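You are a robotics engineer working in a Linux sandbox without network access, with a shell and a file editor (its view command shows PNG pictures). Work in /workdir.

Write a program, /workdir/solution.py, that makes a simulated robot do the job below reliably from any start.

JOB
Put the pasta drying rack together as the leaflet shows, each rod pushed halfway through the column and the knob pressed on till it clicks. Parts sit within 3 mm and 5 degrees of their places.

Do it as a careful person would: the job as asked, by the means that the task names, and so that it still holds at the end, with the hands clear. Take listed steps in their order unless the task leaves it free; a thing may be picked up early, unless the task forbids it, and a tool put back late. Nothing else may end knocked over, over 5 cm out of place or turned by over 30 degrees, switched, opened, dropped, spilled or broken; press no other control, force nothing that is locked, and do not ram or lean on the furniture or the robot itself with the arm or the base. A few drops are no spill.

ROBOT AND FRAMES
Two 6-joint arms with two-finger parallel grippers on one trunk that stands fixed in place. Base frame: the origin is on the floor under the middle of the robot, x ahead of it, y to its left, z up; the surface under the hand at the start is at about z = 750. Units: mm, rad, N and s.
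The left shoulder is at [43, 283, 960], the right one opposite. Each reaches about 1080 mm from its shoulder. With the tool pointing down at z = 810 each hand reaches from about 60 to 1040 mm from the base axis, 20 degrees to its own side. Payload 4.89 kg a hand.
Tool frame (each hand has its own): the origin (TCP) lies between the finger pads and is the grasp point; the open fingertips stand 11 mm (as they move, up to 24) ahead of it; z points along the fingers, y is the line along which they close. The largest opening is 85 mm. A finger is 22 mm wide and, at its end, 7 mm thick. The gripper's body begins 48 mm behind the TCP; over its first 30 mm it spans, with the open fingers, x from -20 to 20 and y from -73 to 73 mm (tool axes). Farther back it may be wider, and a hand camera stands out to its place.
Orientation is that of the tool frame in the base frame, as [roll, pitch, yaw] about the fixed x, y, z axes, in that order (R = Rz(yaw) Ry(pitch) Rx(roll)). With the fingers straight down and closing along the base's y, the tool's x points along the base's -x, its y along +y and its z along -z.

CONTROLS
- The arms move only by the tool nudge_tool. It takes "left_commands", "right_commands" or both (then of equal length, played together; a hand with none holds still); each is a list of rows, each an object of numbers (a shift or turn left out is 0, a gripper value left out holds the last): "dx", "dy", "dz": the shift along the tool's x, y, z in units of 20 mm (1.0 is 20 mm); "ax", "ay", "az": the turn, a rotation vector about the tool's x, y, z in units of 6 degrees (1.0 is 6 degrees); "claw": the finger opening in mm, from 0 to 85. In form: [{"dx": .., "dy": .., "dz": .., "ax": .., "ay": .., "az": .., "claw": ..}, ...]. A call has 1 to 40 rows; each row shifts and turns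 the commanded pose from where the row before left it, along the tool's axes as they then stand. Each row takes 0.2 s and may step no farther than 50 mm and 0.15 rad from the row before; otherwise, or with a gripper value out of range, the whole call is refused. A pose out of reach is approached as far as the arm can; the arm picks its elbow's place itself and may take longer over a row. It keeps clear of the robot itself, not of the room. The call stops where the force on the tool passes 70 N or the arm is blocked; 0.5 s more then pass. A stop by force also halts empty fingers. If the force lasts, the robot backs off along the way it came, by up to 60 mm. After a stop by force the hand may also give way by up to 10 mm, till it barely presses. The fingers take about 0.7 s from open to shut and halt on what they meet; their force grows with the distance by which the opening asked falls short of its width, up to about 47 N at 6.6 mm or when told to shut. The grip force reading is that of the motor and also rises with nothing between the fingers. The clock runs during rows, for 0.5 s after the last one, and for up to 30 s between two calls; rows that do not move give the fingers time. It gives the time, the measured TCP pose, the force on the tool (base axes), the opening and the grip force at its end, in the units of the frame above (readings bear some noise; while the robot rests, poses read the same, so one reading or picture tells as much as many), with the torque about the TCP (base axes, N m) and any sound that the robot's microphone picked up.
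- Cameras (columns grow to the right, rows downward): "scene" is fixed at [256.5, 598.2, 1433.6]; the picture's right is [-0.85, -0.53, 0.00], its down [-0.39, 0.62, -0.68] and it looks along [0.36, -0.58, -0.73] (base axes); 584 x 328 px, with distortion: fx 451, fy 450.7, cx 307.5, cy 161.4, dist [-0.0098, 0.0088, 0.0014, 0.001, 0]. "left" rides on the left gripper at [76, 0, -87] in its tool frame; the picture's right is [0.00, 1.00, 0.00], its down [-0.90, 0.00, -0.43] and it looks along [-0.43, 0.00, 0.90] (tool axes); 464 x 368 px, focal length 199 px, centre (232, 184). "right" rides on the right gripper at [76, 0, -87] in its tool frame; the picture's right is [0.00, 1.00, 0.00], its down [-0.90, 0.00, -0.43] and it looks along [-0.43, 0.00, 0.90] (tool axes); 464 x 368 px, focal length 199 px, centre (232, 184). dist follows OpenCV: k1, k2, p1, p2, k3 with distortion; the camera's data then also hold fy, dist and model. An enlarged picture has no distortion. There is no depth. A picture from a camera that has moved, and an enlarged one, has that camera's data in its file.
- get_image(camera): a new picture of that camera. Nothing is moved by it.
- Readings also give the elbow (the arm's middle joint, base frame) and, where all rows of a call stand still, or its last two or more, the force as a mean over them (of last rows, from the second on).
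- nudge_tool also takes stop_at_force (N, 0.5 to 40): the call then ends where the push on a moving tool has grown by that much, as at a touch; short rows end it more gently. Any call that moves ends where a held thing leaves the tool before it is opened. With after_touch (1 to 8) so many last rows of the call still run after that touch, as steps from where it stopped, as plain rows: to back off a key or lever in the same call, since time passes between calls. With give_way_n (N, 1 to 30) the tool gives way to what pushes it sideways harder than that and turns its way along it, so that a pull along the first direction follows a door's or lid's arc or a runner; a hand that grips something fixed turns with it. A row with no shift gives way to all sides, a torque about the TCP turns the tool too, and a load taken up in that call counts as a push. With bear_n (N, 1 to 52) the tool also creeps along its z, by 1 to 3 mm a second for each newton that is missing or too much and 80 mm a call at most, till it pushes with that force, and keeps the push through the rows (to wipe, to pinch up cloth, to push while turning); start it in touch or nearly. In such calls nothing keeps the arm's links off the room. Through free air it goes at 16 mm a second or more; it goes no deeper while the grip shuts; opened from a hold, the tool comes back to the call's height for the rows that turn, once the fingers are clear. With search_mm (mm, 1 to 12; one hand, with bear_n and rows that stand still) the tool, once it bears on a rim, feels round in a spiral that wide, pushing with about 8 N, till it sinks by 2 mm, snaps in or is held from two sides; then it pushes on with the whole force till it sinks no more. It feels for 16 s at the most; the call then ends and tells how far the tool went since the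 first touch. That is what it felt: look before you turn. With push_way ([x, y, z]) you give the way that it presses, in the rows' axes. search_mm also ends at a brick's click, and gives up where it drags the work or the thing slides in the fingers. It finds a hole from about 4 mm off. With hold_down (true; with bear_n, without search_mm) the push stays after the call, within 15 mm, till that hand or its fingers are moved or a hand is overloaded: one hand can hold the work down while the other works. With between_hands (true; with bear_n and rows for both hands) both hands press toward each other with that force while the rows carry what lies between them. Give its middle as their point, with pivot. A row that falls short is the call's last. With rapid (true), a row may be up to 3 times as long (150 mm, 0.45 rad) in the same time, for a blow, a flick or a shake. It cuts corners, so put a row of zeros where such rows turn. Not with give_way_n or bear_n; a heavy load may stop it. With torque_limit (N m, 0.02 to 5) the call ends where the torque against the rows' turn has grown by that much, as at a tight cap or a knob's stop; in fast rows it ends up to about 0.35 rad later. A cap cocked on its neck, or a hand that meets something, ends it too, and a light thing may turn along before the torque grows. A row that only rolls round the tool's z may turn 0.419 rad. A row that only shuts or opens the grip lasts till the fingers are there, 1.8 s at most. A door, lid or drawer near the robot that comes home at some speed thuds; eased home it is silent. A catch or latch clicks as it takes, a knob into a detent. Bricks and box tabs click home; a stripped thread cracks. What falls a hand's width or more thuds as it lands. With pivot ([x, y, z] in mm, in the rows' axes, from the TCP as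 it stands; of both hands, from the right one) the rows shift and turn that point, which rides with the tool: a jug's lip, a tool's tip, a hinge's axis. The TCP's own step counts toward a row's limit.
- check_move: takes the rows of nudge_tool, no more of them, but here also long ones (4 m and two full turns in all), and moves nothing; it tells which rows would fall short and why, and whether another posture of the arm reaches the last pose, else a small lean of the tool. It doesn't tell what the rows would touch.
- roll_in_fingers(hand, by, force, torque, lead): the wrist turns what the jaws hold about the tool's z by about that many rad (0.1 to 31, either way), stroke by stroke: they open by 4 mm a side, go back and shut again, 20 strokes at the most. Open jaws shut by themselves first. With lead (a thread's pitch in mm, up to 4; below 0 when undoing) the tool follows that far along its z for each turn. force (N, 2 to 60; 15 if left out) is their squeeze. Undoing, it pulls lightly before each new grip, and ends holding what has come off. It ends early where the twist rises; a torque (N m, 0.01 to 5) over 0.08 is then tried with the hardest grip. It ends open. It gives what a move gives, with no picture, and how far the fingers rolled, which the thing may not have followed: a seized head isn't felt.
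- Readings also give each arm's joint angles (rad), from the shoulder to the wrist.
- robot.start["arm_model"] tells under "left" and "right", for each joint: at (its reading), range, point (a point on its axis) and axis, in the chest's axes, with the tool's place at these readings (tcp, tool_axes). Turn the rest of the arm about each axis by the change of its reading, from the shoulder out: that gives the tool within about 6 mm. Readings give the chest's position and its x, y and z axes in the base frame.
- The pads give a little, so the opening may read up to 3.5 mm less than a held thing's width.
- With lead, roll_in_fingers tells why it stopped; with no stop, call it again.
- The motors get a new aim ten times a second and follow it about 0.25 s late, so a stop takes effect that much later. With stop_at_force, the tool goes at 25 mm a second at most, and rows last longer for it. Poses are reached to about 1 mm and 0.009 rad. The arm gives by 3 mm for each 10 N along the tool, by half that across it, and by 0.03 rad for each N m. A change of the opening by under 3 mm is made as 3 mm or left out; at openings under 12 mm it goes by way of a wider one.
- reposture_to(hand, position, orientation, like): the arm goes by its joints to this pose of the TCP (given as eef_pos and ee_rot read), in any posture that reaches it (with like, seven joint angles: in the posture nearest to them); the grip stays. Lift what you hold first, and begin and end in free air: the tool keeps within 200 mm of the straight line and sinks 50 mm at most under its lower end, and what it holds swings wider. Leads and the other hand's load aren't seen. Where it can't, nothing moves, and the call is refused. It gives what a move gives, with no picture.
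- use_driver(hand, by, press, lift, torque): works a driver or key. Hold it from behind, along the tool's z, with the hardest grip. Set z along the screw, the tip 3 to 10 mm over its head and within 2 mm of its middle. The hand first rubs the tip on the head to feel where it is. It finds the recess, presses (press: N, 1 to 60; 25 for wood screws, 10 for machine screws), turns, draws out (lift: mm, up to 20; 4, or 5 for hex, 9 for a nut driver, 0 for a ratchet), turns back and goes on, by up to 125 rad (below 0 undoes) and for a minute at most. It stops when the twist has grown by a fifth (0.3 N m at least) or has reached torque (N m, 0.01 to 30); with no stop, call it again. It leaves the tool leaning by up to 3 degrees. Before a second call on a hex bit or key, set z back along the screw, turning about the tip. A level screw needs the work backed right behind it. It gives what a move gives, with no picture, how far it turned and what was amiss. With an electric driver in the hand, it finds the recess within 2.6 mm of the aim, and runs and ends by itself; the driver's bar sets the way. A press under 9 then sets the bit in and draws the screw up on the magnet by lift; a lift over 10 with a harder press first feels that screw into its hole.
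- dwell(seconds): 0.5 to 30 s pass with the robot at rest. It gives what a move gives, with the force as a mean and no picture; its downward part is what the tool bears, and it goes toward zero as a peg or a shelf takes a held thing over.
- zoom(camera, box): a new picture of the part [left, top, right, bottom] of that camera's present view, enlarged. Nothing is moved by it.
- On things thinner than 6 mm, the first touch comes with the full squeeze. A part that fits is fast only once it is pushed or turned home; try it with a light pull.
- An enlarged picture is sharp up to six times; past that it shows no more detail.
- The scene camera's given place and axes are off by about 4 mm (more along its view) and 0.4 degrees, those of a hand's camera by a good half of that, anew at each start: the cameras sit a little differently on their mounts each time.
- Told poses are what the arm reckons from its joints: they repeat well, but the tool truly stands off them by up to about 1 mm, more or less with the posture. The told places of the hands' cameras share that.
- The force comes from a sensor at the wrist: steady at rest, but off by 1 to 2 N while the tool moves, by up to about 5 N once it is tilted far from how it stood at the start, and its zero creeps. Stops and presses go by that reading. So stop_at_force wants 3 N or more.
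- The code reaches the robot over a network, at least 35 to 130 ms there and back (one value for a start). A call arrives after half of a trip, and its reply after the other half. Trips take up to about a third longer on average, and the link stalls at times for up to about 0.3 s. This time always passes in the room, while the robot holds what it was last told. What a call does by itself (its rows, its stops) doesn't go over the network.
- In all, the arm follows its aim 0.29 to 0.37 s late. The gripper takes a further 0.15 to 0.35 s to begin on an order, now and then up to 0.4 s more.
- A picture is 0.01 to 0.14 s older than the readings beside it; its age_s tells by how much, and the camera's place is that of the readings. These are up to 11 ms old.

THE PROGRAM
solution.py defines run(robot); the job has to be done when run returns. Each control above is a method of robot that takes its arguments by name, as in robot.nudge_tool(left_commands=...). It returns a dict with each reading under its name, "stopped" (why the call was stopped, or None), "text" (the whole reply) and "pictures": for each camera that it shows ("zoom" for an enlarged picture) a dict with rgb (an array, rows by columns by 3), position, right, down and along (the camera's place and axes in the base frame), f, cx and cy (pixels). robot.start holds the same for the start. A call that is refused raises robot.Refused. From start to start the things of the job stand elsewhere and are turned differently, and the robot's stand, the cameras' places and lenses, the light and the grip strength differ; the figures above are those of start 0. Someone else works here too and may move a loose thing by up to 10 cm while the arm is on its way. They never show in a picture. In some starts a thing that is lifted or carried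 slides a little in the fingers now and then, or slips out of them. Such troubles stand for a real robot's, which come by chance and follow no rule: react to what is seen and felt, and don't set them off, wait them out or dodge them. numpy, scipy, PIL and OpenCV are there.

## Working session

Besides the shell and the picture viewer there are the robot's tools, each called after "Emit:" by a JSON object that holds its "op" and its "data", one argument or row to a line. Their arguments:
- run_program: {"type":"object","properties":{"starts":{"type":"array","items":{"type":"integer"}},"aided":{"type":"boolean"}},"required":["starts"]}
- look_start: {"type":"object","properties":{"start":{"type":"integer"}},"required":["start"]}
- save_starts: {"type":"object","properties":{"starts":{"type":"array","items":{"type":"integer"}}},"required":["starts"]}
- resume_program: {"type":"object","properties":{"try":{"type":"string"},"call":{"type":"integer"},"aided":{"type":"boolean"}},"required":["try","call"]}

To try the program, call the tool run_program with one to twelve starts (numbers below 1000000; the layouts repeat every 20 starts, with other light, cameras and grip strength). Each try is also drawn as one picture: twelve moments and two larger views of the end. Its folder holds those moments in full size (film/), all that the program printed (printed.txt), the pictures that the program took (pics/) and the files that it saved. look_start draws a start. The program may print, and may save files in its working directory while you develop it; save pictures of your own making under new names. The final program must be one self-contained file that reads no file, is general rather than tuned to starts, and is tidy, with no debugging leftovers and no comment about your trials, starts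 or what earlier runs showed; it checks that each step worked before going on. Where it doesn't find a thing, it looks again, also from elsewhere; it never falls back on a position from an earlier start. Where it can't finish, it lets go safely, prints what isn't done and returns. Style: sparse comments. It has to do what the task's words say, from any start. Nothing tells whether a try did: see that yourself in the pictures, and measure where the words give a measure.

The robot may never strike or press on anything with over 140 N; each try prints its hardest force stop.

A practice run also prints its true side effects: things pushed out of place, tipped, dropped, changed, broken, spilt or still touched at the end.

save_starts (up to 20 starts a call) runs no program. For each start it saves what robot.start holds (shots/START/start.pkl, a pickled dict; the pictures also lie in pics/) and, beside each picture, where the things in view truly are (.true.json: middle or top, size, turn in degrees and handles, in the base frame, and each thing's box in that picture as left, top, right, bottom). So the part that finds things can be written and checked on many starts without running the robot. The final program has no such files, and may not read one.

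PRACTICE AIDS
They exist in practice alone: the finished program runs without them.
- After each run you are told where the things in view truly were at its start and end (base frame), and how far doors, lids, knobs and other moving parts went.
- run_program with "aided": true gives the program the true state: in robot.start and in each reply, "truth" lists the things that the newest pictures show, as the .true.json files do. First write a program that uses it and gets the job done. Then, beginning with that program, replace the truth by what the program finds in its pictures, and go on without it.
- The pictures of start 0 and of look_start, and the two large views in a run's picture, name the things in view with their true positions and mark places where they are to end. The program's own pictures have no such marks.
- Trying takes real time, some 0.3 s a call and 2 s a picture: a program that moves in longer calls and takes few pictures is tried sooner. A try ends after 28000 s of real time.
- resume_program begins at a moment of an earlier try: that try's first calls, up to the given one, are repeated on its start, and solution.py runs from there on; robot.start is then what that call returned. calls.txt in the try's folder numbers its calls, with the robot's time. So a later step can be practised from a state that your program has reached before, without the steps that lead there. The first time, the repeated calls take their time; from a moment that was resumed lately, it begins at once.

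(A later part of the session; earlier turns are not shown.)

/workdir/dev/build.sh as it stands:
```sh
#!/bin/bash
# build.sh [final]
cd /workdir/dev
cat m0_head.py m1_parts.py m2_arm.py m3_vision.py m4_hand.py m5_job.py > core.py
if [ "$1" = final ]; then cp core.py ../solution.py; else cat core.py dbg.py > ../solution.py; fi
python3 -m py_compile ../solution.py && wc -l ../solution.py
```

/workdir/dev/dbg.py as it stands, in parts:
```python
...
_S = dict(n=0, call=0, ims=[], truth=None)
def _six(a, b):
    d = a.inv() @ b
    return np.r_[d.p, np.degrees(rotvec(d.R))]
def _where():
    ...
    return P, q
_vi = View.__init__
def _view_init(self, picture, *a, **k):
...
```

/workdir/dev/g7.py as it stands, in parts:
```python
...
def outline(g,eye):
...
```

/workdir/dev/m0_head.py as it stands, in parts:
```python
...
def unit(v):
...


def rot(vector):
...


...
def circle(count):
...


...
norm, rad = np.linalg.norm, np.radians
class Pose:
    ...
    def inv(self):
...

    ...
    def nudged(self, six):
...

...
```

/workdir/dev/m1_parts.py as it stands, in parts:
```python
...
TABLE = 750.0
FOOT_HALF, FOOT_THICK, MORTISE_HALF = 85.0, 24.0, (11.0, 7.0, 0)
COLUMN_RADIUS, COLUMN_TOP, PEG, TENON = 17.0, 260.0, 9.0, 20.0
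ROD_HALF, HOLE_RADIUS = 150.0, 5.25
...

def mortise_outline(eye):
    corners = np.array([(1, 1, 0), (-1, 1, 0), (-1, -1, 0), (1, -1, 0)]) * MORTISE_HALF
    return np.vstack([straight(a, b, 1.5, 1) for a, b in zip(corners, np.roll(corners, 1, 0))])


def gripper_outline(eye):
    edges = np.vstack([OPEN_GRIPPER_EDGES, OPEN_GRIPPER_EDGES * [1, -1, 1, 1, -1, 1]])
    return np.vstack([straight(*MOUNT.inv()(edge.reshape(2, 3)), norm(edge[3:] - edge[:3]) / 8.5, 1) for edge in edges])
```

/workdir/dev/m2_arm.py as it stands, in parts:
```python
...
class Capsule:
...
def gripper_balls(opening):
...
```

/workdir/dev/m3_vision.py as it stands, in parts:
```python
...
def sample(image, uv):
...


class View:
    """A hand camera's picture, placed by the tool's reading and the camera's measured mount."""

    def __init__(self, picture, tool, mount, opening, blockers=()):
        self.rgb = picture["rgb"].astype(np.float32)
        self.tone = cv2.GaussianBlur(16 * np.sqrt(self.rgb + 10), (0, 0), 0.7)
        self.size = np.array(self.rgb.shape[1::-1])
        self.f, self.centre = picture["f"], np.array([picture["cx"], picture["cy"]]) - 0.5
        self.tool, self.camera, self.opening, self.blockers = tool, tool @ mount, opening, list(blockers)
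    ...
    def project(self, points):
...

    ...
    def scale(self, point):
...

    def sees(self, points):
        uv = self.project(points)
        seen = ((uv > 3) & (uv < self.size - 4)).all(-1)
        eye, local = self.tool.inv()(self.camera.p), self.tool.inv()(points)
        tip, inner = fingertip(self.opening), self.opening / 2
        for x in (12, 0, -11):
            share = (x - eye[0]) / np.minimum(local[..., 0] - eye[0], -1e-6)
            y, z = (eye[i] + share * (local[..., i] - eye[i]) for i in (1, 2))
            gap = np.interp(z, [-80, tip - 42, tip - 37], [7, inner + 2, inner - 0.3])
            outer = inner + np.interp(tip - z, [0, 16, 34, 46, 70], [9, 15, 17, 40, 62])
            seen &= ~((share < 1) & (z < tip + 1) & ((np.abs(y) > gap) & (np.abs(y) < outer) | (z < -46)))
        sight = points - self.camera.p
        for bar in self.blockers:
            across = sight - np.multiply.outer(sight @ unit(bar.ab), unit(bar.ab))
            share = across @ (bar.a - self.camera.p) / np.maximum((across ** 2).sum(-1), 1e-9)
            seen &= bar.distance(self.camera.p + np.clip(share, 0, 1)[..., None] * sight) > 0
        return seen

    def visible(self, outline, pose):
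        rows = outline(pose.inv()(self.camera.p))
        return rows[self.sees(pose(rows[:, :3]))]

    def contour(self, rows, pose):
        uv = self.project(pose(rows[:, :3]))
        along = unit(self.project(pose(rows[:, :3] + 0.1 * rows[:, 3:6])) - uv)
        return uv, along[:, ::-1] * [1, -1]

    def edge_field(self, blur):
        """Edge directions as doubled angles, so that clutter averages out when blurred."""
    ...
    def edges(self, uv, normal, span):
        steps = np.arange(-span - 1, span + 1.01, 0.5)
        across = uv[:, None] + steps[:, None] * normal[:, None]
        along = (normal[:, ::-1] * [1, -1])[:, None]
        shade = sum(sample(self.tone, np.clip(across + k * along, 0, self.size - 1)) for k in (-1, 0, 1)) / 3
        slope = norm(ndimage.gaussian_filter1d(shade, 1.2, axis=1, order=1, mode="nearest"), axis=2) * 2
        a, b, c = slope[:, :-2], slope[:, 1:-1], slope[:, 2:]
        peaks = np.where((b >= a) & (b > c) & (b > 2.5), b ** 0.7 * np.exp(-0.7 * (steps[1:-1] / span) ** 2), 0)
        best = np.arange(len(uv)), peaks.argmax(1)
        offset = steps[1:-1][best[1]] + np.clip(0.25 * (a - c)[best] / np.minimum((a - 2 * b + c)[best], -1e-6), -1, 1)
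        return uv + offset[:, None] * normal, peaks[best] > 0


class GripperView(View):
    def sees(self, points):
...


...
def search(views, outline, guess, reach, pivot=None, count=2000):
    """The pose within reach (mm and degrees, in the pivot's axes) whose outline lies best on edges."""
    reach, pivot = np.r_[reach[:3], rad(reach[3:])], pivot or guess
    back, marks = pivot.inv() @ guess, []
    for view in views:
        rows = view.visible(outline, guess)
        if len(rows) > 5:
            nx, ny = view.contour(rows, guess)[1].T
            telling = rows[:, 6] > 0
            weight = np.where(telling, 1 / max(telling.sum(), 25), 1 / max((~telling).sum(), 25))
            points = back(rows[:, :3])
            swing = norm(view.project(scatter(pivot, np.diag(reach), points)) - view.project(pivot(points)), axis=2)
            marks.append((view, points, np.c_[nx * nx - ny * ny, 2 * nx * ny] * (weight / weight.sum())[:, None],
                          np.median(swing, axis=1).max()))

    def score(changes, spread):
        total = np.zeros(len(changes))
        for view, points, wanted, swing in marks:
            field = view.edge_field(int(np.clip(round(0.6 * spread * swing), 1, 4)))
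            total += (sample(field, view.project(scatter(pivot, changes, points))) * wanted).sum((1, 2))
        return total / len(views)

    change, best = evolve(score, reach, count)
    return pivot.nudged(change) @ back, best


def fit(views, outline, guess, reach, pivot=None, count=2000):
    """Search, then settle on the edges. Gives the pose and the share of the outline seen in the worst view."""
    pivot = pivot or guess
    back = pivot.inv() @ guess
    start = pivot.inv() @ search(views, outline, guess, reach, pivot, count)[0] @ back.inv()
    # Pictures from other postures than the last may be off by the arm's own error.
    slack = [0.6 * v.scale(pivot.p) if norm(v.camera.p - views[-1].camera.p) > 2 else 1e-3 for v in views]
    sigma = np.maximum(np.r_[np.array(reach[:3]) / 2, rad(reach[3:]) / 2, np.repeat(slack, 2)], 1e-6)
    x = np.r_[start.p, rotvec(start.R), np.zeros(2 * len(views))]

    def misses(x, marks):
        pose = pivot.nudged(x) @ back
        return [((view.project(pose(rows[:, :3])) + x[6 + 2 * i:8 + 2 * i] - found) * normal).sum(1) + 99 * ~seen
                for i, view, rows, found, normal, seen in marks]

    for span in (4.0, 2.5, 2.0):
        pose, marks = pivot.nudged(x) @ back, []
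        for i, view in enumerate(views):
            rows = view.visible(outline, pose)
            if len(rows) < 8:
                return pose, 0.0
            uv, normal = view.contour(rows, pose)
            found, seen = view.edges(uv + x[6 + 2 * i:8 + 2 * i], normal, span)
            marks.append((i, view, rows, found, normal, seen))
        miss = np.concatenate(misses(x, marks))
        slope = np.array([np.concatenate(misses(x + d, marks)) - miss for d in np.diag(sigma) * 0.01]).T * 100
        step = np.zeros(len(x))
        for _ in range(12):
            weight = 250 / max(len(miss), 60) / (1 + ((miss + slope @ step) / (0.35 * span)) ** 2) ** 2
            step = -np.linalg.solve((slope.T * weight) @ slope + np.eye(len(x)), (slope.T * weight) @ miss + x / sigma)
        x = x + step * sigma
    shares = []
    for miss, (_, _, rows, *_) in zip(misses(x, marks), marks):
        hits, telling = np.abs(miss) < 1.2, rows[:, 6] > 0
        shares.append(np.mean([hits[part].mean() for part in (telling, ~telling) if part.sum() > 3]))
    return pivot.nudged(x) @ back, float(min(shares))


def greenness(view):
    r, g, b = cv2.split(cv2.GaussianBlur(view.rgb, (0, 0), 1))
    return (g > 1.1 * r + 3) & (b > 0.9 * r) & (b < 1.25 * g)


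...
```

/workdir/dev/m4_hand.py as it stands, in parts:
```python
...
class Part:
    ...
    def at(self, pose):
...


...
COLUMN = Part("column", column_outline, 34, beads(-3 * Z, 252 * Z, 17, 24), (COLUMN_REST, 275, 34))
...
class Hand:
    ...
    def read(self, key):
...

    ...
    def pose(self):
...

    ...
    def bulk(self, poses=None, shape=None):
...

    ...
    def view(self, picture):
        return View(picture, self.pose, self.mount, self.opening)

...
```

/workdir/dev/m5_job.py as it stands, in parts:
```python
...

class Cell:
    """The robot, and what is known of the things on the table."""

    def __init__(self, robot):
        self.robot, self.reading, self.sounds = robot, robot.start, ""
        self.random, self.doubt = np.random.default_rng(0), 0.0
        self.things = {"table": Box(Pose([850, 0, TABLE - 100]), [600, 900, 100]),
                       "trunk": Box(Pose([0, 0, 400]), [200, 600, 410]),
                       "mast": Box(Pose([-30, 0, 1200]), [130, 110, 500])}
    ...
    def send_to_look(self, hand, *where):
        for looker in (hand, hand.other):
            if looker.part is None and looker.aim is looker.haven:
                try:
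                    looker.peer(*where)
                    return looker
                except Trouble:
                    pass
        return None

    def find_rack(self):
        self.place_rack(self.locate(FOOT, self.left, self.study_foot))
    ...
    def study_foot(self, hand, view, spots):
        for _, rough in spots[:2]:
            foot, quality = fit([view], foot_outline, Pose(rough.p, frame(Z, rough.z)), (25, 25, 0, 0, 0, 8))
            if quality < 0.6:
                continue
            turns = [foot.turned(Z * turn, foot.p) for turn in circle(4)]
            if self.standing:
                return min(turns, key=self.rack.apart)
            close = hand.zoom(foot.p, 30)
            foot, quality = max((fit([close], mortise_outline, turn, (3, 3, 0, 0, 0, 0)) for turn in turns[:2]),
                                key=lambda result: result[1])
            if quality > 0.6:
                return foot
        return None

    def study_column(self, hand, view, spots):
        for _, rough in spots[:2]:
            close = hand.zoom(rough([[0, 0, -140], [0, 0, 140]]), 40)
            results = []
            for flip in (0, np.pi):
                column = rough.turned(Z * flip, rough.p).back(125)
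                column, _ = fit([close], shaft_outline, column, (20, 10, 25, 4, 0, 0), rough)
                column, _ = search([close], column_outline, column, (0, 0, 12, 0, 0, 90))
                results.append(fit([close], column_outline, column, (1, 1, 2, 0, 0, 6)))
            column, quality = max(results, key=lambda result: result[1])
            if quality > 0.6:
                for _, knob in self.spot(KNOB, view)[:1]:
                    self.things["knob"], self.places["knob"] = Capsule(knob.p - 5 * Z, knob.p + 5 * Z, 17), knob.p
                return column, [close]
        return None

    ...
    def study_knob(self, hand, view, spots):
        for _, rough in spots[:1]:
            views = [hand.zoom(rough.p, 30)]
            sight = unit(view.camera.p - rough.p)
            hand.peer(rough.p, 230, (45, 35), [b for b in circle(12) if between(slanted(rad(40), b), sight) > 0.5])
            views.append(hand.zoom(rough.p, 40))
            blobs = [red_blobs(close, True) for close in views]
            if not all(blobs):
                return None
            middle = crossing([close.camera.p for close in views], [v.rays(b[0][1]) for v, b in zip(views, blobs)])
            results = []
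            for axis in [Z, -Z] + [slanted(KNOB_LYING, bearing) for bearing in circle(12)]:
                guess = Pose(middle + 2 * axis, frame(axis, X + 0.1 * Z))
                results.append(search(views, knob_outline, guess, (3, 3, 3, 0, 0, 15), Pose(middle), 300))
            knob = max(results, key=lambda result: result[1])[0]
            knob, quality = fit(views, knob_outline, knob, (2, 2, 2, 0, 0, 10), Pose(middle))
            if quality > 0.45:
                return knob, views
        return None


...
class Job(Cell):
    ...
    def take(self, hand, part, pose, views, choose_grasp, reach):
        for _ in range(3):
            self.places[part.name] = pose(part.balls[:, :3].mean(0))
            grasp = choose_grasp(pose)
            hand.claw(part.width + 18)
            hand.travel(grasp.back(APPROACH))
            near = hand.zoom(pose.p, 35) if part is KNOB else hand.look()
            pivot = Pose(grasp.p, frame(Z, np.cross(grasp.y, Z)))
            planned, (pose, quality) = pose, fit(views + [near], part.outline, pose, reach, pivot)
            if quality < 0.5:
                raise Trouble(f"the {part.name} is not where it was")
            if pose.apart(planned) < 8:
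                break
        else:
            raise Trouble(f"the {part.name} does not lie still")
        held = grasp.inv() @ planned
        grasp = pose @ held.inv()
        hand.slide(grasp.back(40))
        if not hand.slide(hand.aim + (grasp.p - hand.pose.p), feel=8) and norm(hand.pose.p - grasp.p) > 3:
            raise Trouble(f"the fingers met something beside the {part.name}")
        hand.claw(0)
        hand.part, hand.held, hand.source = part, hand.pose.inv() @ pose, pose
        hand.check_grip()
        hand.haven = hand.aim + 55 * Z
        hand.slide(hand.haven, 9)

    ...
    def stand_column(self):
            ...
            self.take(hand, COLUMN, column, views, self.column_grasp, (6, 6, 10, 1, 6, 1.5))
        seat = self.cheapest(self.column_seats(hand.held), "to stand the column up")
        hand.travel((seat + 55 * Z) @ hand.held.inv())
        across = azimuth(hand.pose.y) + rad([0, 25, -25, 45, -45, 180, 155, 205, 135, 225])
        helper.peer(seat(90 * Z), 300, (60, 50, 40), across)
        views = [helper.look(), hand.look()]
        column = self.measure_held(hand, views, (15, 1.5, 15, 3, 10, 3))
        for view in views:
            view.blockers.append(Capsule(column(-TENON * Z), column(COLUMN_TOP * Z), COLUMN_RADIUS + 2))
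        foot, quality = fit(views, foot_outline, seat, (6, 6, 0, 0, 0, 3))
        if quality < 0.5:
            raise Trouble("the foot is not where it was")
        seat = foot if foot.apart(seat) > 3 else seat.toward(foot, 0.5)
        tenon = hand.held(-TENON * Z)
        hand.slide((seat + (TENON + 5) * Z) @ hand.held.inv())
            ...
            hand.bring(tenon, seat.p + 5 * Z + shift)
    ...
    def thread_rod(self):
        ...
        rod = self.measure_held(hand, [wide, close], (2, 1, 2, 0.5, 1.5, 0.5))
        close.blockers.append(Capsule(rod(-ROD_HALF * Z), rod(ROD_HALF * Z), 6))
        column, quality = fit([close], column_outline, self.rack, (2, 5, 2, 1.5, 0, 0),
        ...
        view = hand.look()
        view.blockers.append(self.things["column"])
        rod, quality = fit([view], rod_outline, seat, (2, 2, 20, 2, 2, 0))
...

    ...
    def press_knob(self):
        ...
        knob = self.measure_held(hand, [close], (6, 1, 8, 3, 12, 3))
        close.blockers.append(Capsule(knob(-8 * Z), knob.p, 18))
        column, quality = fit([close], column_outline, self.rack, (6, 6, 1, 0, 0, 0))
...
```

View /workdir/pics/m.png

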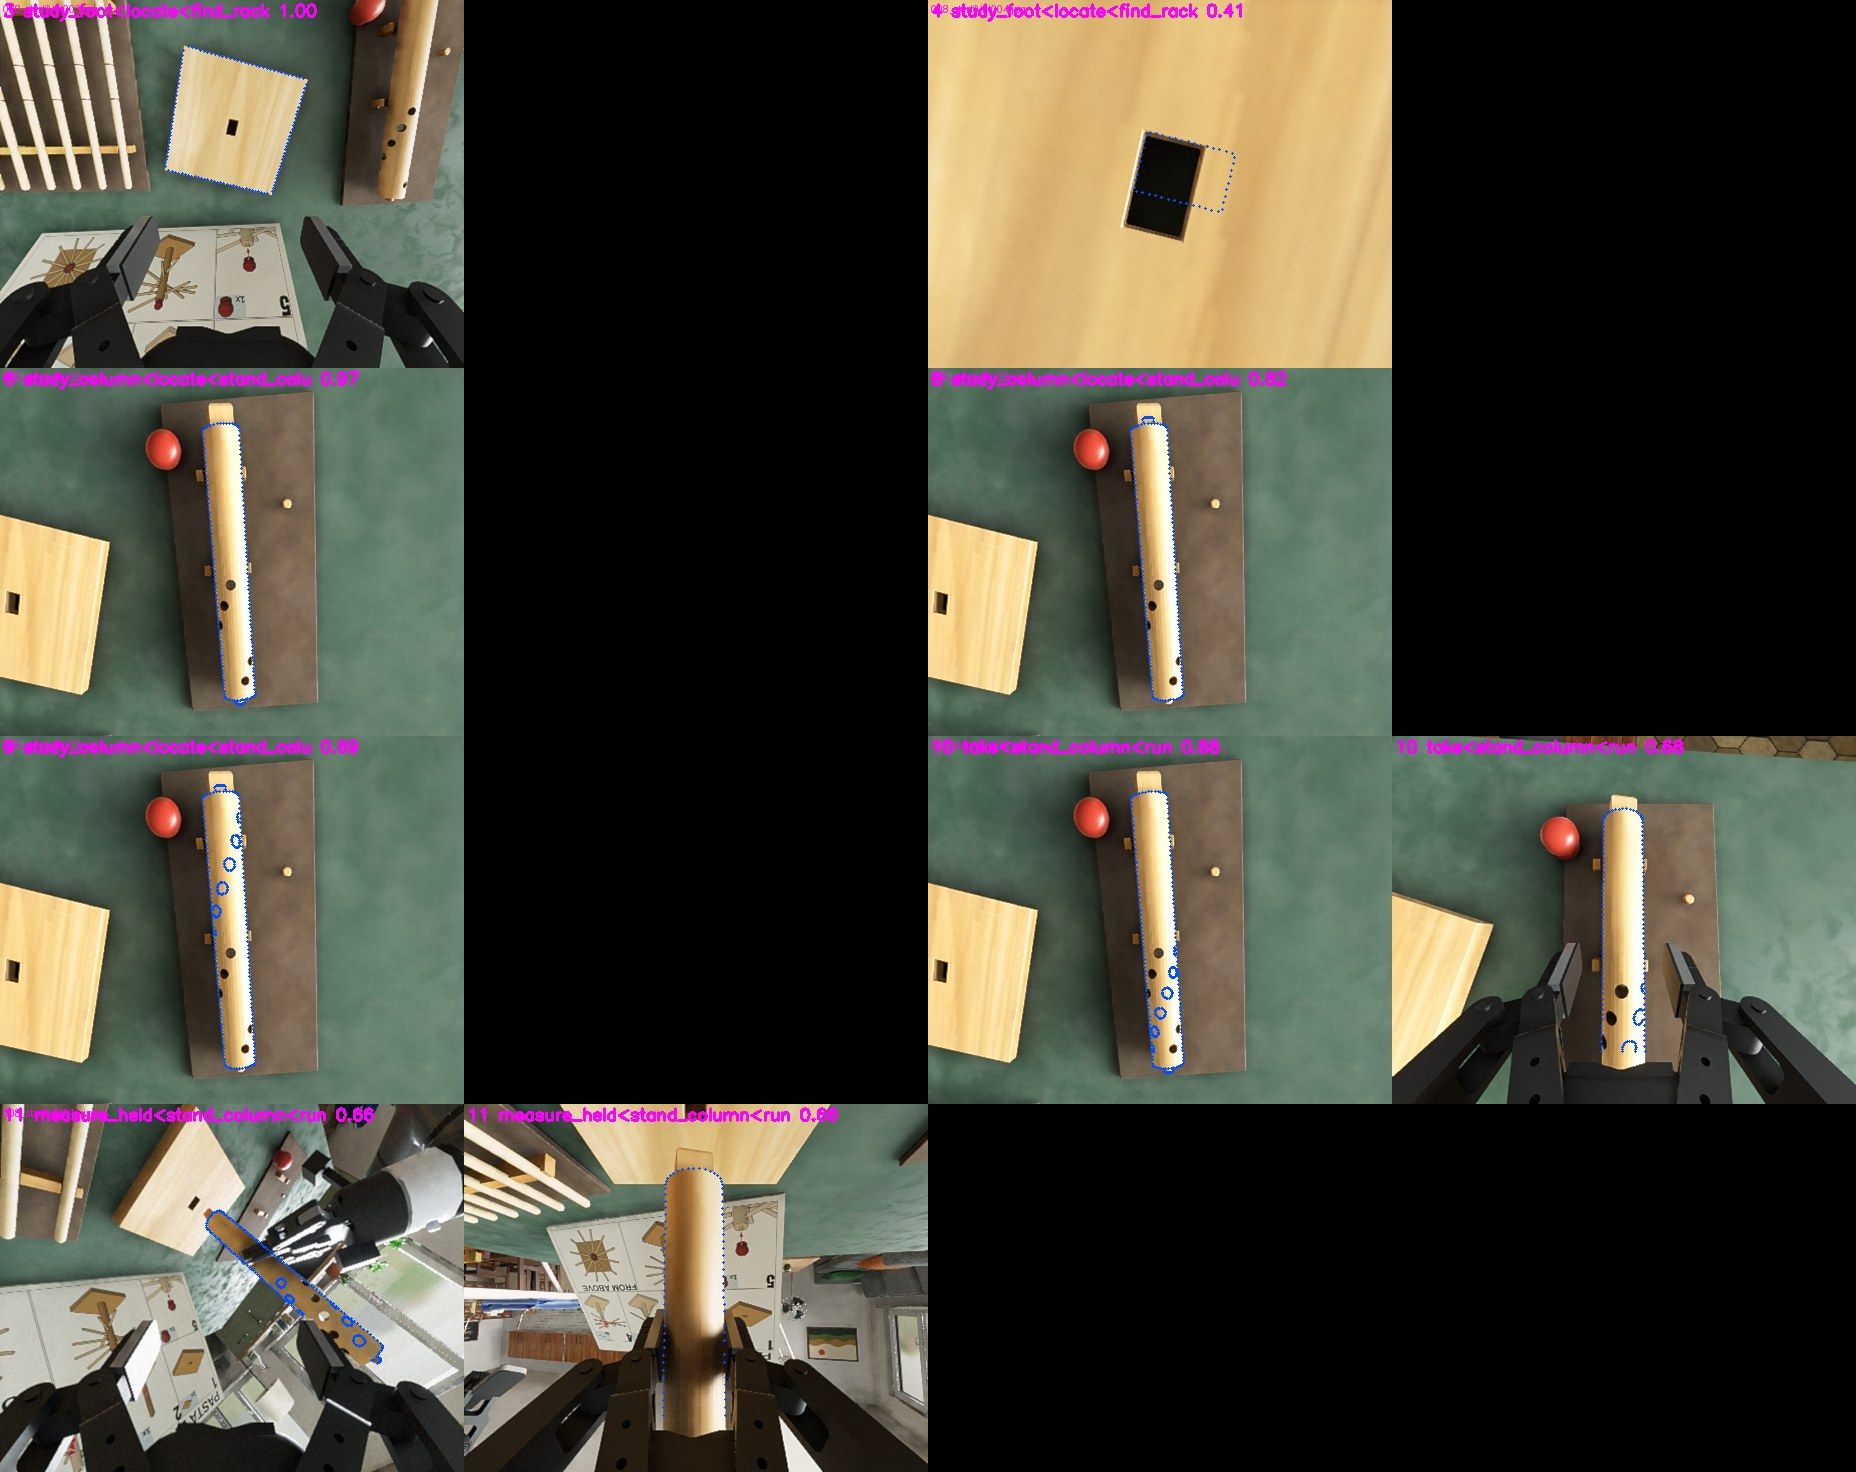

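```bash
cd /workdir/dev; cat > ed.py <<'EOF'
def ed(f,*pairs):
    s=open('/workdir/dev/'+f).read()
    for a,b in zip(pairs[::2],pairs[1::2]):
        if isinstance(a,tuple):
            i=s.index(a[0]);j=s.index(a[1],i) if a[1] else len(s);s=s[:i]+b+s[j:]
        else:
            assert s.count(a)==1,(s.count(a),a);s=s.replace(a,b)
    open('/workdir/dev/'+f,'w').write(s)
EOF
python3 - <<'EOF'
from ed import ed
ed('m3_vision.py',
("        sight = points - self.camera.p\n        for bar in self.blockers","    def contour"),
'''        return seen

    def visible(self, outline, pose):
        rows = outline(pose.inv()(self.camera.p))
        rows = rows[self.sees(pose(rows[:, :3]))]
        for balls in self.blockers:
            sight, centres = pose(rows[:, :3]) - self.camera.p, balls.centres - self.camera.p
            share = np.clip(sight @ centres.T / (sight ** 2).sum(1, keepdims=True), 0, 1)
            rows = rows[(norm(share[..., None] * sight[:, None] - centres, axis=2) > balls.radii + 1.5).all(1)]
        return rows

''',
'''        return uv + offset[:, None] * normal, peaks[best] > 0
''','''        found = uv + offset[:, None] * normal
        grain = unit(sample(self.edge_field(1), found[None])[0])
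        return found, (peaks[best] > 0) & ((grain * doubled(normal)).sum(1) > 0.6)
''',
'''class View:''','''def doubled(normal):
    nx, ny = normal.T
    return np.c_[nx * nx - ny * ny, 2 * nx * ny]


class View:''',
"            nx, ny = view.contour(rows, guess)[1].T\n","            wanted = doubled(view.contour(rows, guess)[1])\n",
("            marks.append((view, points, np.c_","\n    def score"),"            marks.append((view, points, wanted * (weight / weight.sum())[:, None], np.median(swing, axis=1).max()))\n",
"        shares.append(np.mean([hits[part].mean() for part in (telling, ~telling) if part.sum() > 3]))","        shares += [hits[group].mean() for group in (telling, ~telling) if group.sum() > 3]",
)
ed('m1_parts.py',("def mortise_outline","def gripper_outline"),"",
"FOOT_HALF, FOOT_THICK, MORTISE_HALF = 85.0, 24.0, (11.0, 7.0, 0)","FOOT_HALF, FOOT_THICK = 85.0, 24.0\nMORTISE_ENDS = np.array([[(x, y, 0) for x in (-9.5, -8.5, 8.5, 9.5)] for y in range(-5, 6)])")
ed('m4_hand.py',"        return View(picture, self.pose, self.mount, self.opening)",
'''        blockers = [thing for name, thing in self.cell.things.items() if name.startswith("spoke")]
        blockers.append(self.other.bulk(shape=gripper_balls(self.other.opening)))
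        return View(picture, self.pose, self.mount, self.opening, blockers)''')
ed('m5_job.py',
("            foot, quality = max((fit([close], mortise_outline","        return None\n\n    def study_column"),
'''            wood = np.median(close.tone, axis=(0, 1))
            cut = [np.mean(norm(sample(close.tone, close.project(turn(MORTISE_ENDS))) - wood, axis=2) > 35)
                   for turn in turns[:2]]
            if np.ptp(cut) > 0.25:
                return turns[int(np.argmax(cut))]
''',
'''                column, _ = search([close], column_outline, column, (0, 0, 12, 0, 0, 90))
''','''                rolls = [column @ Pose(R=rot(Z * roll)) for roll in circle(18) / 2]
                column, _ = best(search([close], column_outline, roll, (0, 0, 12, 0, 0, 5), count=80) for roll in rolls)
''',
"            column, quality = max(results, key=lambda result: result[1])","            column, quality = best(results)",
"            knob = max(results, key=lambda result: result[1])[0]\n            knob, quality = fit(views, knob_outline, knob,","            knob, quality = fit(views, knob_outline, best(results)[0],",
"Capsule(column(-TENON * Z), column(COLUMN_TOP * Z), COLUMN_RADIUS + 2)","COLUMN.at(column)",
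"Capsule(rod(-ROD_HALF * Z), rod(ROD_HALF * Z), 6)","ROD.at(rod)",
'view.blockers.append(self.things["column"])',"view.blockers.append(COLUMN.at(column))",
"Capsule(knob(-8 * Z), knob.p, 18)","KNOB.at(knob)",
"class Cell:","def best(results):\n    return max(results, key=lambda result: result[1])\n\n\nclass Cell:",
)
s=open('m5_job.py').read()
import re
s=re.sub(r"if quality < 0\.\d+:\n(\s+)raise",r"if quality < 0.25:\n\1raise",s)
open('m5_job.py','w').write(s)
EOF
cat > fits.py <<'EOF'
import sys,glob
from PIL import Image
# fits.py run n n n ... [run n n ...] -> tiles
T=[]
for a in sys.argv[1:]:
    if '_' in a: d=glob.glob('/workdir/runs/'+a+'*')[0];continue
    r=a.split('-')
    for n in range(int(r[0]),int(r[-1])+1):
        im=Image.open(d+'/fit%03d.jpg'%n);T+=[im.crop((x,0,x+464,368)) for x in range(0,im.width,464)]
c=min(4,len(T));W=Image.new('RGB',(464*c,368*((len(T)+c-1)//c)))
for k,t in enumerate(T): W.paste(t,(k%c*464,k//c*368))
W.save('/workdir/pics/m.png')
EOF
./build.sh
```

```text
1374 ../solution.py
```

Emit:
{"op": "run_program", "data": {
  "starts": [0],
  "aided": true
}}

```text
start 0: the program ran to its end; ended at 23 s after 11 calls; force stops 0; side effects: none; picture: runs/009_start0/film.png
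truly, at the start (base frame, mm): pasta rack foot middle [634.0, 83.0, 762.0], turned -14.0 degrees; rack column middle [599.0, 316.0, 783.0], turned -86.0 degrees; drying rod middle [576.0, -80.0, 775.0], turned 1.0 degrees; drying rod middle [576.0, -120.0, 775.0], turned 1.0 degrees; drying rod middle [577.0, -160.0, 775.0], turned 1.0 degrees; drying rod middle [577.0, -200.0, 775.0], turned 1.0 degrees; drying rod middle [577.0, -240.0, 775.0], turned 1.0 degrees; drying rod middle [578.0, -280.0, 775.0], turned 1.0 degrees; rack knob middle [490.0, 252.0, 774.0], turned 173.0 degrees; rod board middle [577.0, -181.0, 763.0], turned -89.0 degrees; column board middle [599.0, 332.0, 762.0], turned -86.0 degrees; pasta rack leaflet middle [901.0, -40.0, 883.0], turned -87.0 degrees
truly, at the end (base frame, mm): pasta rack foot middle [634.0, 83.0, 762.0], turned -14.0 degrees; rack column middle [599.0, 316.0, 783.0], turned -86.0 degrees; drying rod middle [576.0, -80.0, 775.0], turned 1.0 degrees; drying rod middle [576.0, -120.0, 775.0], turned 1.0 degrees; drying rod middle [577.0, -160.0, 775.0], turned 1.0 degrees; drying rod middle [577.0, -200.0, 775.0], turned 1.0 degrees; drying rod middle [577.0, -240.0, 775.0], turned 1.0 degrees; drying rod middle [578.0, -280.0, 775.0], turned 1.0 degrees; rack knob middle [490.0, 252.0, 774.0], turned 173.0 degrees; pasta rack leaflet middle [901.0, -40.0, 883.0], turned -87.0 degrees; column board middle [599.0, 332.0, 762.0], turned -86.0 degrees; rod board middle [577.0, -181.0, 763.0], turned -89.0 degrees
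3, -86, 90), ('knob', 490, 252, 774, 173, 0)]
3 t=6 L travel<survey<run n=9 [627.1, 230.3, 1289.3] F [1.6, 1.0, 0.8] w 85.1   
    truth [('foot', 634, 83, 762, -14, 0), ('lumn', 599, 316, 783, -86, 90), ('knob', 490, 252, 774, 173, 0)]
  FIT 1 calibrate<survey<run gripper q=0.89 d [-0.9  0.4 -3.2  0.  -0.1  0. ] at [ 76.8  -0.9 -89.7] z [-0.43, -0.002, 0.903]
5 t=9 R travel<survey<run n=12 [600.4, -230.9, 1247.6] F [0.6, 0.0, -0.3] w 85.1   
    truth [('foot', 634, 83, 762, -14, 0), ('lumn', 599, 316, 783, -86, 90), ('knob', 490, 252, 774, 173, 0)]
7 t=12 R travel<survey<run n=9 [627.9, -229.6, 1288.7] F [0.8, -0.3, -0.8] w 85.1   
    truth [('foot', 634, 83, 762, -14, 0), ('lumn', 599, 316, 783, -86, 90), ('knob', 490, 252, 774, 173, 0)]
  FIT 2 calibrate<survey<run gripper q=0.84 d [-1.9  0.8  0.8  0.  -0.1 -0.1] at [ 74.7  -1.9 -86.2] z [-0.43, -0.002, 0.903]
9 t=19 R travel<park<survey n=15 [480.0, -430.7, 1079.7] F [0.4, -0.1, -0.1] w 85.1   
10 t=23 L travel<peer<send_to_look n=15 [694.5, 81.3, 976.4] F [-0.2, 0.3, 0.5] w 85.1   
    truth [('foot', 634, 83, 762, -14, 0), ('lumn', 599, 316, 783, -86, 90), ('knob', 490, 252, 774, 173, 0)]
  FIT 3 study_foot<locate<find_rack foot q=1.00 d [ 3.2 -2.5  0.   0.  -0.   0.3] at [634.   82.6 774. ] z [0.0, 0.0, 1.0]
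CRASH Traceback (most recent call last):
  File "solution.py", line 1371, in run
    try: _run(spy)
         ~~~~^^^^^
  File "solution.py", line 1304, in run
    job.survey()
    ~~~~~~~~~~^^
  File "solution.py", line 889, in survey
    self.find_rack()
    ~~~~~~~~~~~~~~^^
  File "solution.py", line 932, in find_rack
    self.place_rack(self.locate(FOOT, self.left, self.study_foot))
                    ~~~~~~~~~~~^^^^^^^^^^^^^^^^^^^^^^^^^^^^^^^^^^
  File "solution.py", line 914, in locate
    found = study(looker, view, [spot for spot in spots if norm(spot[1].p - place) < 150])
  File "solution.py", line 944, in study_foot
    foot, quality = fit([view], foot_outline, Pose(rough.p, frame(Z, rough.z)), (25, 25, 0, 0, 0, 8))
                    ~~~^^^^^^^^^^^^^^^^^^^^^^^^^^^^^^^^^^^^^^^^^^^^^^^^^^^^^^^^^^^^^^^^^^^^^^^^^^^^^^
  File "solution.py", line 1340, in fit
    views=[dict(id=v.pid, tool=pp(v.tool), camera=pp(v.camera), opening=v.opening, blockers=[(b.a, b.a + b.ab, b.radius) for b in v.blockers]) for v in views]))
                                                                                              ^^^
AttributeError: 'Balls' object has no attribute 'a'

cpu 5 calls 11 pics 8
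```

```bash
cd /workdir/dev; python3 - <<'EOF'
s=open('dbg.py').read()
s=s.replace("(b.a, b.a + b.ab, b.radius)","(b.centres, b.radii)").replace("print(","_log(")
s=s.replace("def _six(","_F = open('dbg.txt', 'w')\ndef _log(*a): print(*a, file=_F, flush=True)\ndef _six(",1)
s=s.replace("    except Exception: _log('CRASH', _tb.format_exc())","    except Exception as e: _log('CRASH', _tb.format_exc()); print('CRASH', repr(e))")
s=s.replace("_F = open('dbg.txt', 'w')\ndef _log(*a): print(*a, file=_F, flush=True)","def _log(*a):\n    with open('dbg.txt', 'a') as f: print(*a, file=f)")
open('dbg.py','w').write(s)
EOF
./build.sh
```

```text
1376 ../solution.py
```

Emit:
{"op": "run_program", "data": {
  "starts": [0],
  "aided": true
}}

```text
start 0: the program ran to its end; ended at 56 s after 26 calls; force stops 0; side effects: drier column is still touched; picture: runs/010_start0/film.png
truly, at the start (base frame, mm): pasta rack foot middle [634.0, 83.0, 762.0], turned -14.0 degrees; rack column middle [599.0, 316.0, 783.0], turned -86.0 degrees; drying rod middle [576.0, -80.0, 775.0], turned 1.0 degrees; drying rod middle [576.0, -120.0, 775.0], turned 1.0 degrees; drying rod middle [577.0, -160.0, 775.0], turned 1.0 degrees; drying rod middle [577.0, -200.0, 775.0], turned 1.0 degrees; drying rod middle [577.0, -240.0, 775.0], turned 1.0 degrees; drying rod middle [578.0, -280.0, 775.0], turned 1.0 degrees; rack knob middle [490.0, 252.0, 774.0], turned 173.0 degrees; rod board middle [577.0, -181.0, 763.0], turned -89.0 degrees; column board middle [599.0, 332.0, 762.0], turned -86.0 degrees; pasta rack leaflet middle [901.0, -40.0, 883.0], turned -87.0 degrees
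truly, at the end (base frame, mm): pasta rack foot middle [634.0, 83.0, 762.0], turned -14.0 degrees; rack column middle [634.0, 82.0, 954.0], turned 165.0 degrees; drying rod middle [576.0, -80.0, 775.0], turned 1.0 degrees; drying rod middle [576.0, -120.0, 775.0], turned 1.0 degrees; drying rod middle [577.0, -160.0, 775.0], turned 1.0 degrees; drying rod middle [577.0, -200.0, 775.0], turned 1.0 degrees; drying rod middle [577.0, -240.0, 775.0], turned 1.0 degrees; drying rod middle [578.0, -280.0, 775.0], turned 1.0 degrees; rack knob middle [490.0, 252.0, 774.0], turned 173.0 degrees; column board middle [598.0, 333.0, 762.0], turned -86.0 degrees; pasta rack leaflet middle [901.0, -40.0, 883.0], turned -87.0 degrees; rod board middle [577.0, -181.0, 763.0], turned -89.0 degrees
CRASH Trouble('the column has shifted in the fingers')
```

```bash
cd /workdir; ls runs/010*| head -5; grep -v truth runs/010_start0/dbg.txt | grep -E 'FIT|STOP|TROUBLE|HEARD|Fo |Error|line' | cut -c1-150
```

```text
calls.txt
dbg.txt
film
film.png
fit001.jpg
  FIT 1 calibrate<survey<run gripper q=0.89 d [-0.9  0.4 -3.2  0.  -0.1  0. ] at [ 76.8  -0.9 -89.7] z [-0.43, -0.002, 0.903]
  FIT 2 calibrate<survey<run gripper q=0.86 d [-1.9  0.8  0.8  0.  -0.1 -0.1] at [ 74.7  -1.9 -86.2] z [-0.43, -0.002, 0.903]
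  FIT 3 study_foot<locate<find_rack foot q=1.00 d [ 3.4 -1.   0.   0.  -0.   0.3] at [633.8  82.3 774. ] z [0.0, 0.0, 1.0]
  FIT 4 study_column<locate<stand_column shaft q=0.72 d [ 0.2  2.8  1.  -0.  -0.   0. ] at [474.4 306.9 783.2] z [0.998, 0.07, -0.0]
  FIT 5 study_column<locate<stand_column column q=0.83 d [-0.  -0.   0.  -0.  -0.   0.8] at [474.5 306.9 783.2] z [0.998, 0.07, -0.0]
  FIT 6 study_column<locate<stand_column shaft q=0.51 d [ 0.4  2.8 11.1  0.  -0.  -0. ] at [733.9 325.1 783.4] z [-0.998, -0.07, 0.0]
  FIT 7 study_column<locate<stand_column column q=0.22 d [0.  0.  0.  0.  0.  0.8] at [733.9 325.1 783.4] z [-0.998, -0.07, 0.0]
  FIT 8 take<stand_column<run column q=0.86 d [ 0.2 -0.2 -0.1 -0.   0.1  0.1] at [474.7 306.6 783.4] z [0.997, 0.071, -0.003]
  FIT 9 measure_held<stand_column<run column q=0.00 d [ 0.8  0.1 -0.4 -0.5  0.5  0.2] at [634.9  83.6 828.3] z [-0.009, -0.008, 1.0]
  TROUBLE ('the column has shifted in the fingers',) measure_held<stand_column<run
  File "solution.py", line 1373, in run
  File "solution.py", line 1305, in run
  File "solution.py", line 1103, in stand_column
  File "solution.py", line 1061, in measure_held
```

```bash
cd /workdir; python3 dev/fits.py 010_ 8 9; grep -A3 'n=' runs/010_start0/dbg.txt | grep -v truth | tail -12 | cut -c1-160
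```

```text
  FIT 4 study_column<locate<stand_column shaft q=0.72 d [ 0.2  2.8  1.  -0.  -0.   0. ] at [474.4 306.9 783.2] z [0.998, 0.07, -0.0]
--
16 t=31 L claw<take<stand_column n=3 [655.6, 316.0, 1096.0] F [-0.4, -0.5, -0.4] w 52.4   
17 t=34 L travel<take<stand_column n=13 [596.2, 315.4, 839.2] F [-0.3, -1.7, -0.4] w 52.4   
  FIT 8 take<stand_column<run column q=0.86 d [ 0.2 -0.2 -0.1 -0.   0.1  0.1] at [474.7 306.6 783.4] z [0.997, 0.071, -0.003]
19 t=36 L slide<take<stand_column n=4 [587.2, 314.2, 821.7] F [-0.5, -1.3, -0.4] w 52.4   
20 t=39 L slide<take<stand_column n=10 [567.4, 313.6, 787.4] F [-0.6, -1.2, 0.0] w 52.4   
21 t=41 L claw<take<stand_column n=3 [567.4, 313.5, 787.6] F [1.1, -4.2, 0.1] w 33.2   
22 t=44 L slide<take<stand_column n=9 [566.9, 313.9, 841.9] F [-1.0, -1.4, -2.4] w 33.2   
23 t=51 L travel<stand_column<run n=32 [634.7, 86.6, 921.7] F [-2.0, -1.0, -1.4] w 33.2   
24 t=56 R travel<peer<stand_column n=19 [518.5, -6.3, 1015.4] F [2.3, 0.4, -1.3] w 85.1   
  FIT 9 measure_held<stand_column<run column q=0.00 d [ 0.8  0.1 -0.4 -0.5  0.5  0.2] at [634.9  83.6 828.3] z [-0.009, -0.008, 1.0]
```

View /workdir/pics/m.png

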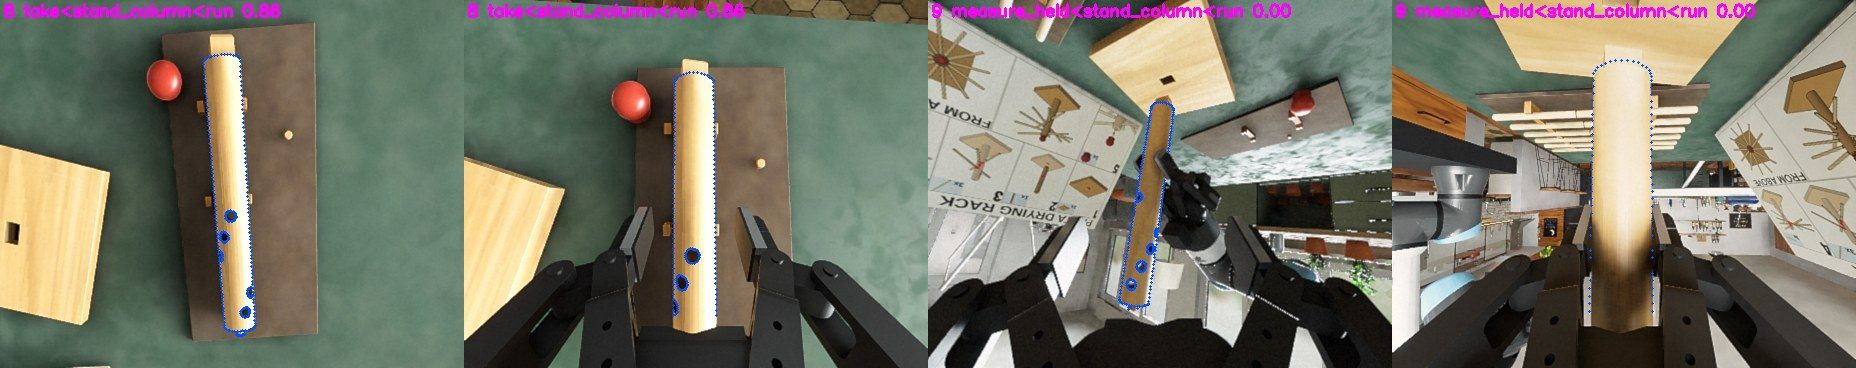

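```bash
cd /workdir/dev; python3 - <<'EOF'
from ed import ed
ed('m3_vision.py',
("    shares = []\n","def greenness"),
'''    pose = pivot.nudged(x) @ back
    return pose, support(views, outline, pose, x[6:].reshape(-1, 2))


def support(views, outline, pose, shifts=(0,)):
    """The share of the outline that lies on edges: of its telling features or of its sides, whichever is less."""
    hits, telling = [], []
    for view, shift in zip(views, shifts):
        rows = view.visible(outline, pose)
        if len(rows) < 8:
            return 0.0
        uv, normal = view.contour(rows, pose)
        found, seen = view.edges(uv + shift, normal, 2.0)
        hits.append(seen & (norm(found - uv - shift, axis=1) < max(1.2, 0.5 * view.scale(pose.p))))
        telling.append(rows[:, 6] > 0)
    hits, telling = np.concatenate(hits), np.concatenate(telling)
    return float(min(hits[group].mean() for group in (telling, ~telling) if group.sum() > 3))


''',
'''Search, then settle on the edges. Gives the pose and the share of the outline seen in the worst view.''','''Searches, then settles on the edges. Gives the pose and its support.''')
ed('m5_job.py',
'''            planned, (pose, quality) = pose, fit(views + [near], part.outline, pose, reach, pivot)
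            if quality < 0.25:''','''            planned, pose = pose, fit(views + [near], part.outline, pose, reach, pivot)[0]
            if support([near], part.outline, pose) < 0.25:''')
ed('dbg.py',"_vi = View.__init__",'''_sup = support
def support(views, outline, pose, shifts=None):
    if shifts is not None: return _sup(views, outline, pose, shifts)
    q = _sup(views, outline, pose); _log('  SUP', _where(), outline.__name__[:-8], 'q=%.2f' % q); return q
_vi = View.__init__''')
EOF
./build.sh; cat > show.sh <<'EOF'
#!/bin/bash
grep -v truth /workdir/runs/$1*/dbg.txt | grep -E "${2:-FIT|SUP|STOP|TROUBLE|HEARD|Fo |Error|line|cpu}" | sed -e 's/<run//g' -e 's/the force on the tool changed.*li/feel/' -e 's/  */ /g' | cut -c1-${3:-150}
EOF
chmod +x show.sh
```

```text
1392 ../solution.py
```

Emit:
{"op": "run_program", "data": {
  "starts": [0],
  "aided": true
}}

```text
start 0: the program ran to its end; ended at 124 s after 60 calls; force stops 0; side effects: drier column is still touched; picture: runs/011_start0/film.png
truly, at the start (base frame, mm): pasta rack foot middle [634.0, 83.0, 762.0], turned -14.0 degrees; rack column middle [599.0, 316.0, 783.0], turned -86.0 degrees; drying rod middle [576.0, -80.0, 775.0], turned 1.0 degrees; drying rod middle [576.0, -120.0, 775.0], turned 1.0 degrees; drying rod middle [577.0, -160.0, 775.0], turned 1.0 degrees; drying rod middle [577.0, -200.0, 775.0], turned 1.0 degrees; drying rod middle [577.0, -240.0, 775.0], turned 1.0 degrees; drying rod middle [578.0, -280.0, 775.0], turned 1.0 degrees; rack knob middle [490.0, 252.0, 774.0], turned 173.0 degrees; rod board middle [577.0, -181.0, 763.0], turned -89.0 degrees; column board middle [599.0, 332.0, 762.0], turned -86.0 degrees; pasta rack leaflet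 middle [901.0, -40.0, 883.0], turned -87.0 degrees
truly, at the end (base frame, mm): pasta rack foot middle [634.0, 82.0, 762.0], turned -14.0 degrees; rack column middle [634.0, 82.0, 899.0], turned 164.0 degrees; drying rod middle [576.0, -80.0, 775.0], turned 1.0 degrees; drying rod middle [634.0, 83.0, 913.0], turned 89.0 degrees; drying rod middle [577.0, -160.0, 775.0], turned 1.0 degrees; drying rod middle [577.0, -200.0, 775.0], turned 1.0 degrees; drying rod middle [577.0, -240.0, 775.0], turned 1.0 degrees; drying rod middle [578.0, -280.0, 775.0], turned 1.0 degrees; rack knob middle [490.0, 252.0, 774.0], turned 173.0 degrees; rod board middle [577.0, -180.0, 763.0], turned -89.0 degrees; pasta rack leaflet middle [901.0, -40.0, 883.0], turned -87.0 degrees; column board middle [598.0, 333.0, 762.0], turned -86.0 degrees
CRASH Trouble('the rod is nowhere to be seen')
```

```bash
cd /workdir; dev/show.sh 011
```

```text
 FIT 1 calibrate<survey gripper q=0.92 d [-0.9 0.4 -3.2 0. -0.1 0. ] at [ 76.8 -0.9 -89.7] z [-0.43, -0.002, 0.903]
 FIT 2 calibrate<survey gripper q=0.90 d [-1.9 0.8 0.8 0. -0.1 -0.1] at [ 74.7 -1.9 -86.2] z [-0.43, -0.002, 0.903]
 FIT 3 study_foot<locate<find_rack foot q=1.00 d [ 2.8 -2.6 0. 0. -0. 0.2] at [633.9 82.6 774. ] z [0.0, 0.0, 1.0]
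 FIT 4 study_column<locate<stand_column shaft q=0.68 d [ 0.1 2.3 3.3 -0. -0. 0. ] at [474.6 306.9 783.1] z [0.998, 0.069, -0.0]
 FIT 5 study_column<locate<stand_column column q=0.84 d [-0. -0. 0.1 -0. -0. 0.2] at [474.7 306.9 783.2] z [0.998, 0.069, -0.0]
 FIT 6 study_column<locate<stand_column shaft q=0.49 d [ 0.5 2.3 13.5 -0. -0. 0. ] at [734.2 324.9 783.5] z [-0.998, -0.069, 0.0]
 FIT 7 study_column<locate<stand_column column q=0.24 d [ 0. 0. -0. -0. 0. 0.8] at [734.2 324.9 783.5] z [-0.998, -0.069, 0.0]
 FIT 8 take<stand_column column q=0.88 d [ 0.1 -0.1 -0.1 -0. 0.1 0.1] at [474.9 306.6 783.1] z [0.997, 0.071, -0.001]
 SUP take<stand_column column q=0.92
 FIT 9 measure_held<stand_column column q=0.57 d [ 1.2 0.3 -0.7 -1.1 0.4 -0.1] at [635.1 84.7 828.6] z [-0.009, -0.009, 1.0]
 FIT 10 stand_column foot q=0.91 d [-0.1 -2.2 0. 0. 0. 0.1] at [634.5 84.8 774. ] z [-0.0, 0.0, 1.0]
29 t=63 L slide<stand_column n=16 [634.4, 86.5, 866.7] F [-2.2, -0.8, 1.1] w 33.2 STOP stopped in row 15 (left hand): the force on the tool changed by
 FIT 11 stand_column column q=0.67 d [ 0.1 0.1 -0.9 -0.1 0.1 -0.8] at [634.1 83.6 773.1] z [-0.002, -0.001, 1.0]
 FIT 12 study_rod<locate<fetch_rod rod q=0.99 d [-0.7 2.6 -0.9 0.1 -0. -0. ] at [ 578.1 -118.6 774.3] z [1.0, 0.011, -0.0]
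 FIT 13 take<fetch_rod<thread_rod rod q=0.90 d [-1.1 -0.5 -0.9 -0. -0.6 -0.1] at [ 577.1 -119.2 774. ] z [1.0, 0.009, 0.01]
 SUP take<fetch_rod<thread_rod rod q=0.80
 FIT 14 steady<thread_rod column q=0.69 d [ 0.1 1.6 -0.1 -0. -0. -0.1] at [633.6 82.2 773.9] z [0.0, -0.0, 1.0]
 FIT 15 measure_held<thread_rod rod q=0.68 d [ 0.1 -0.3 -1.3 0.1 -0.2 0.1] at [ 635.5 -124.8 914.7] z [-0.001, 1.0, 0.006]
 FIT 16 measure_held<thread_rod rod q=0.58 d [ 0.4 0. 0.1 -0. 0.6 -0. ] at [ 635.5 -125.1 913.8] z [-0.001, 1.0, -0.004]
 FIT 17 thread_rod column q=0.76 d [ 1. 0.6 -0.8 -2.2 -0. -0. ] at [634.8 82.9 775. ] z [-0.0, 0.0, 1.0]
 FIT 18 thread_rod rod q=0.92 d [-0.5 -0.6 0.9 0.9 0.8 -0. ] at [634.2 83.9 914.5] z [0.015, 1.0, 0.015]
 TROUBLE ('the rod is nowhere to be seen',) locate<fetch_rod<thread_rod
 File "solution.py", line 1389, in run
 File "solution.py", line 1319, in run
 File "solution.py", line 1224, in thread_rod
 File "solution.py", line 1216, in fetch_rod
 File "solution.py", line 931, in locate
cpu 10 calls 60 pics 23
```

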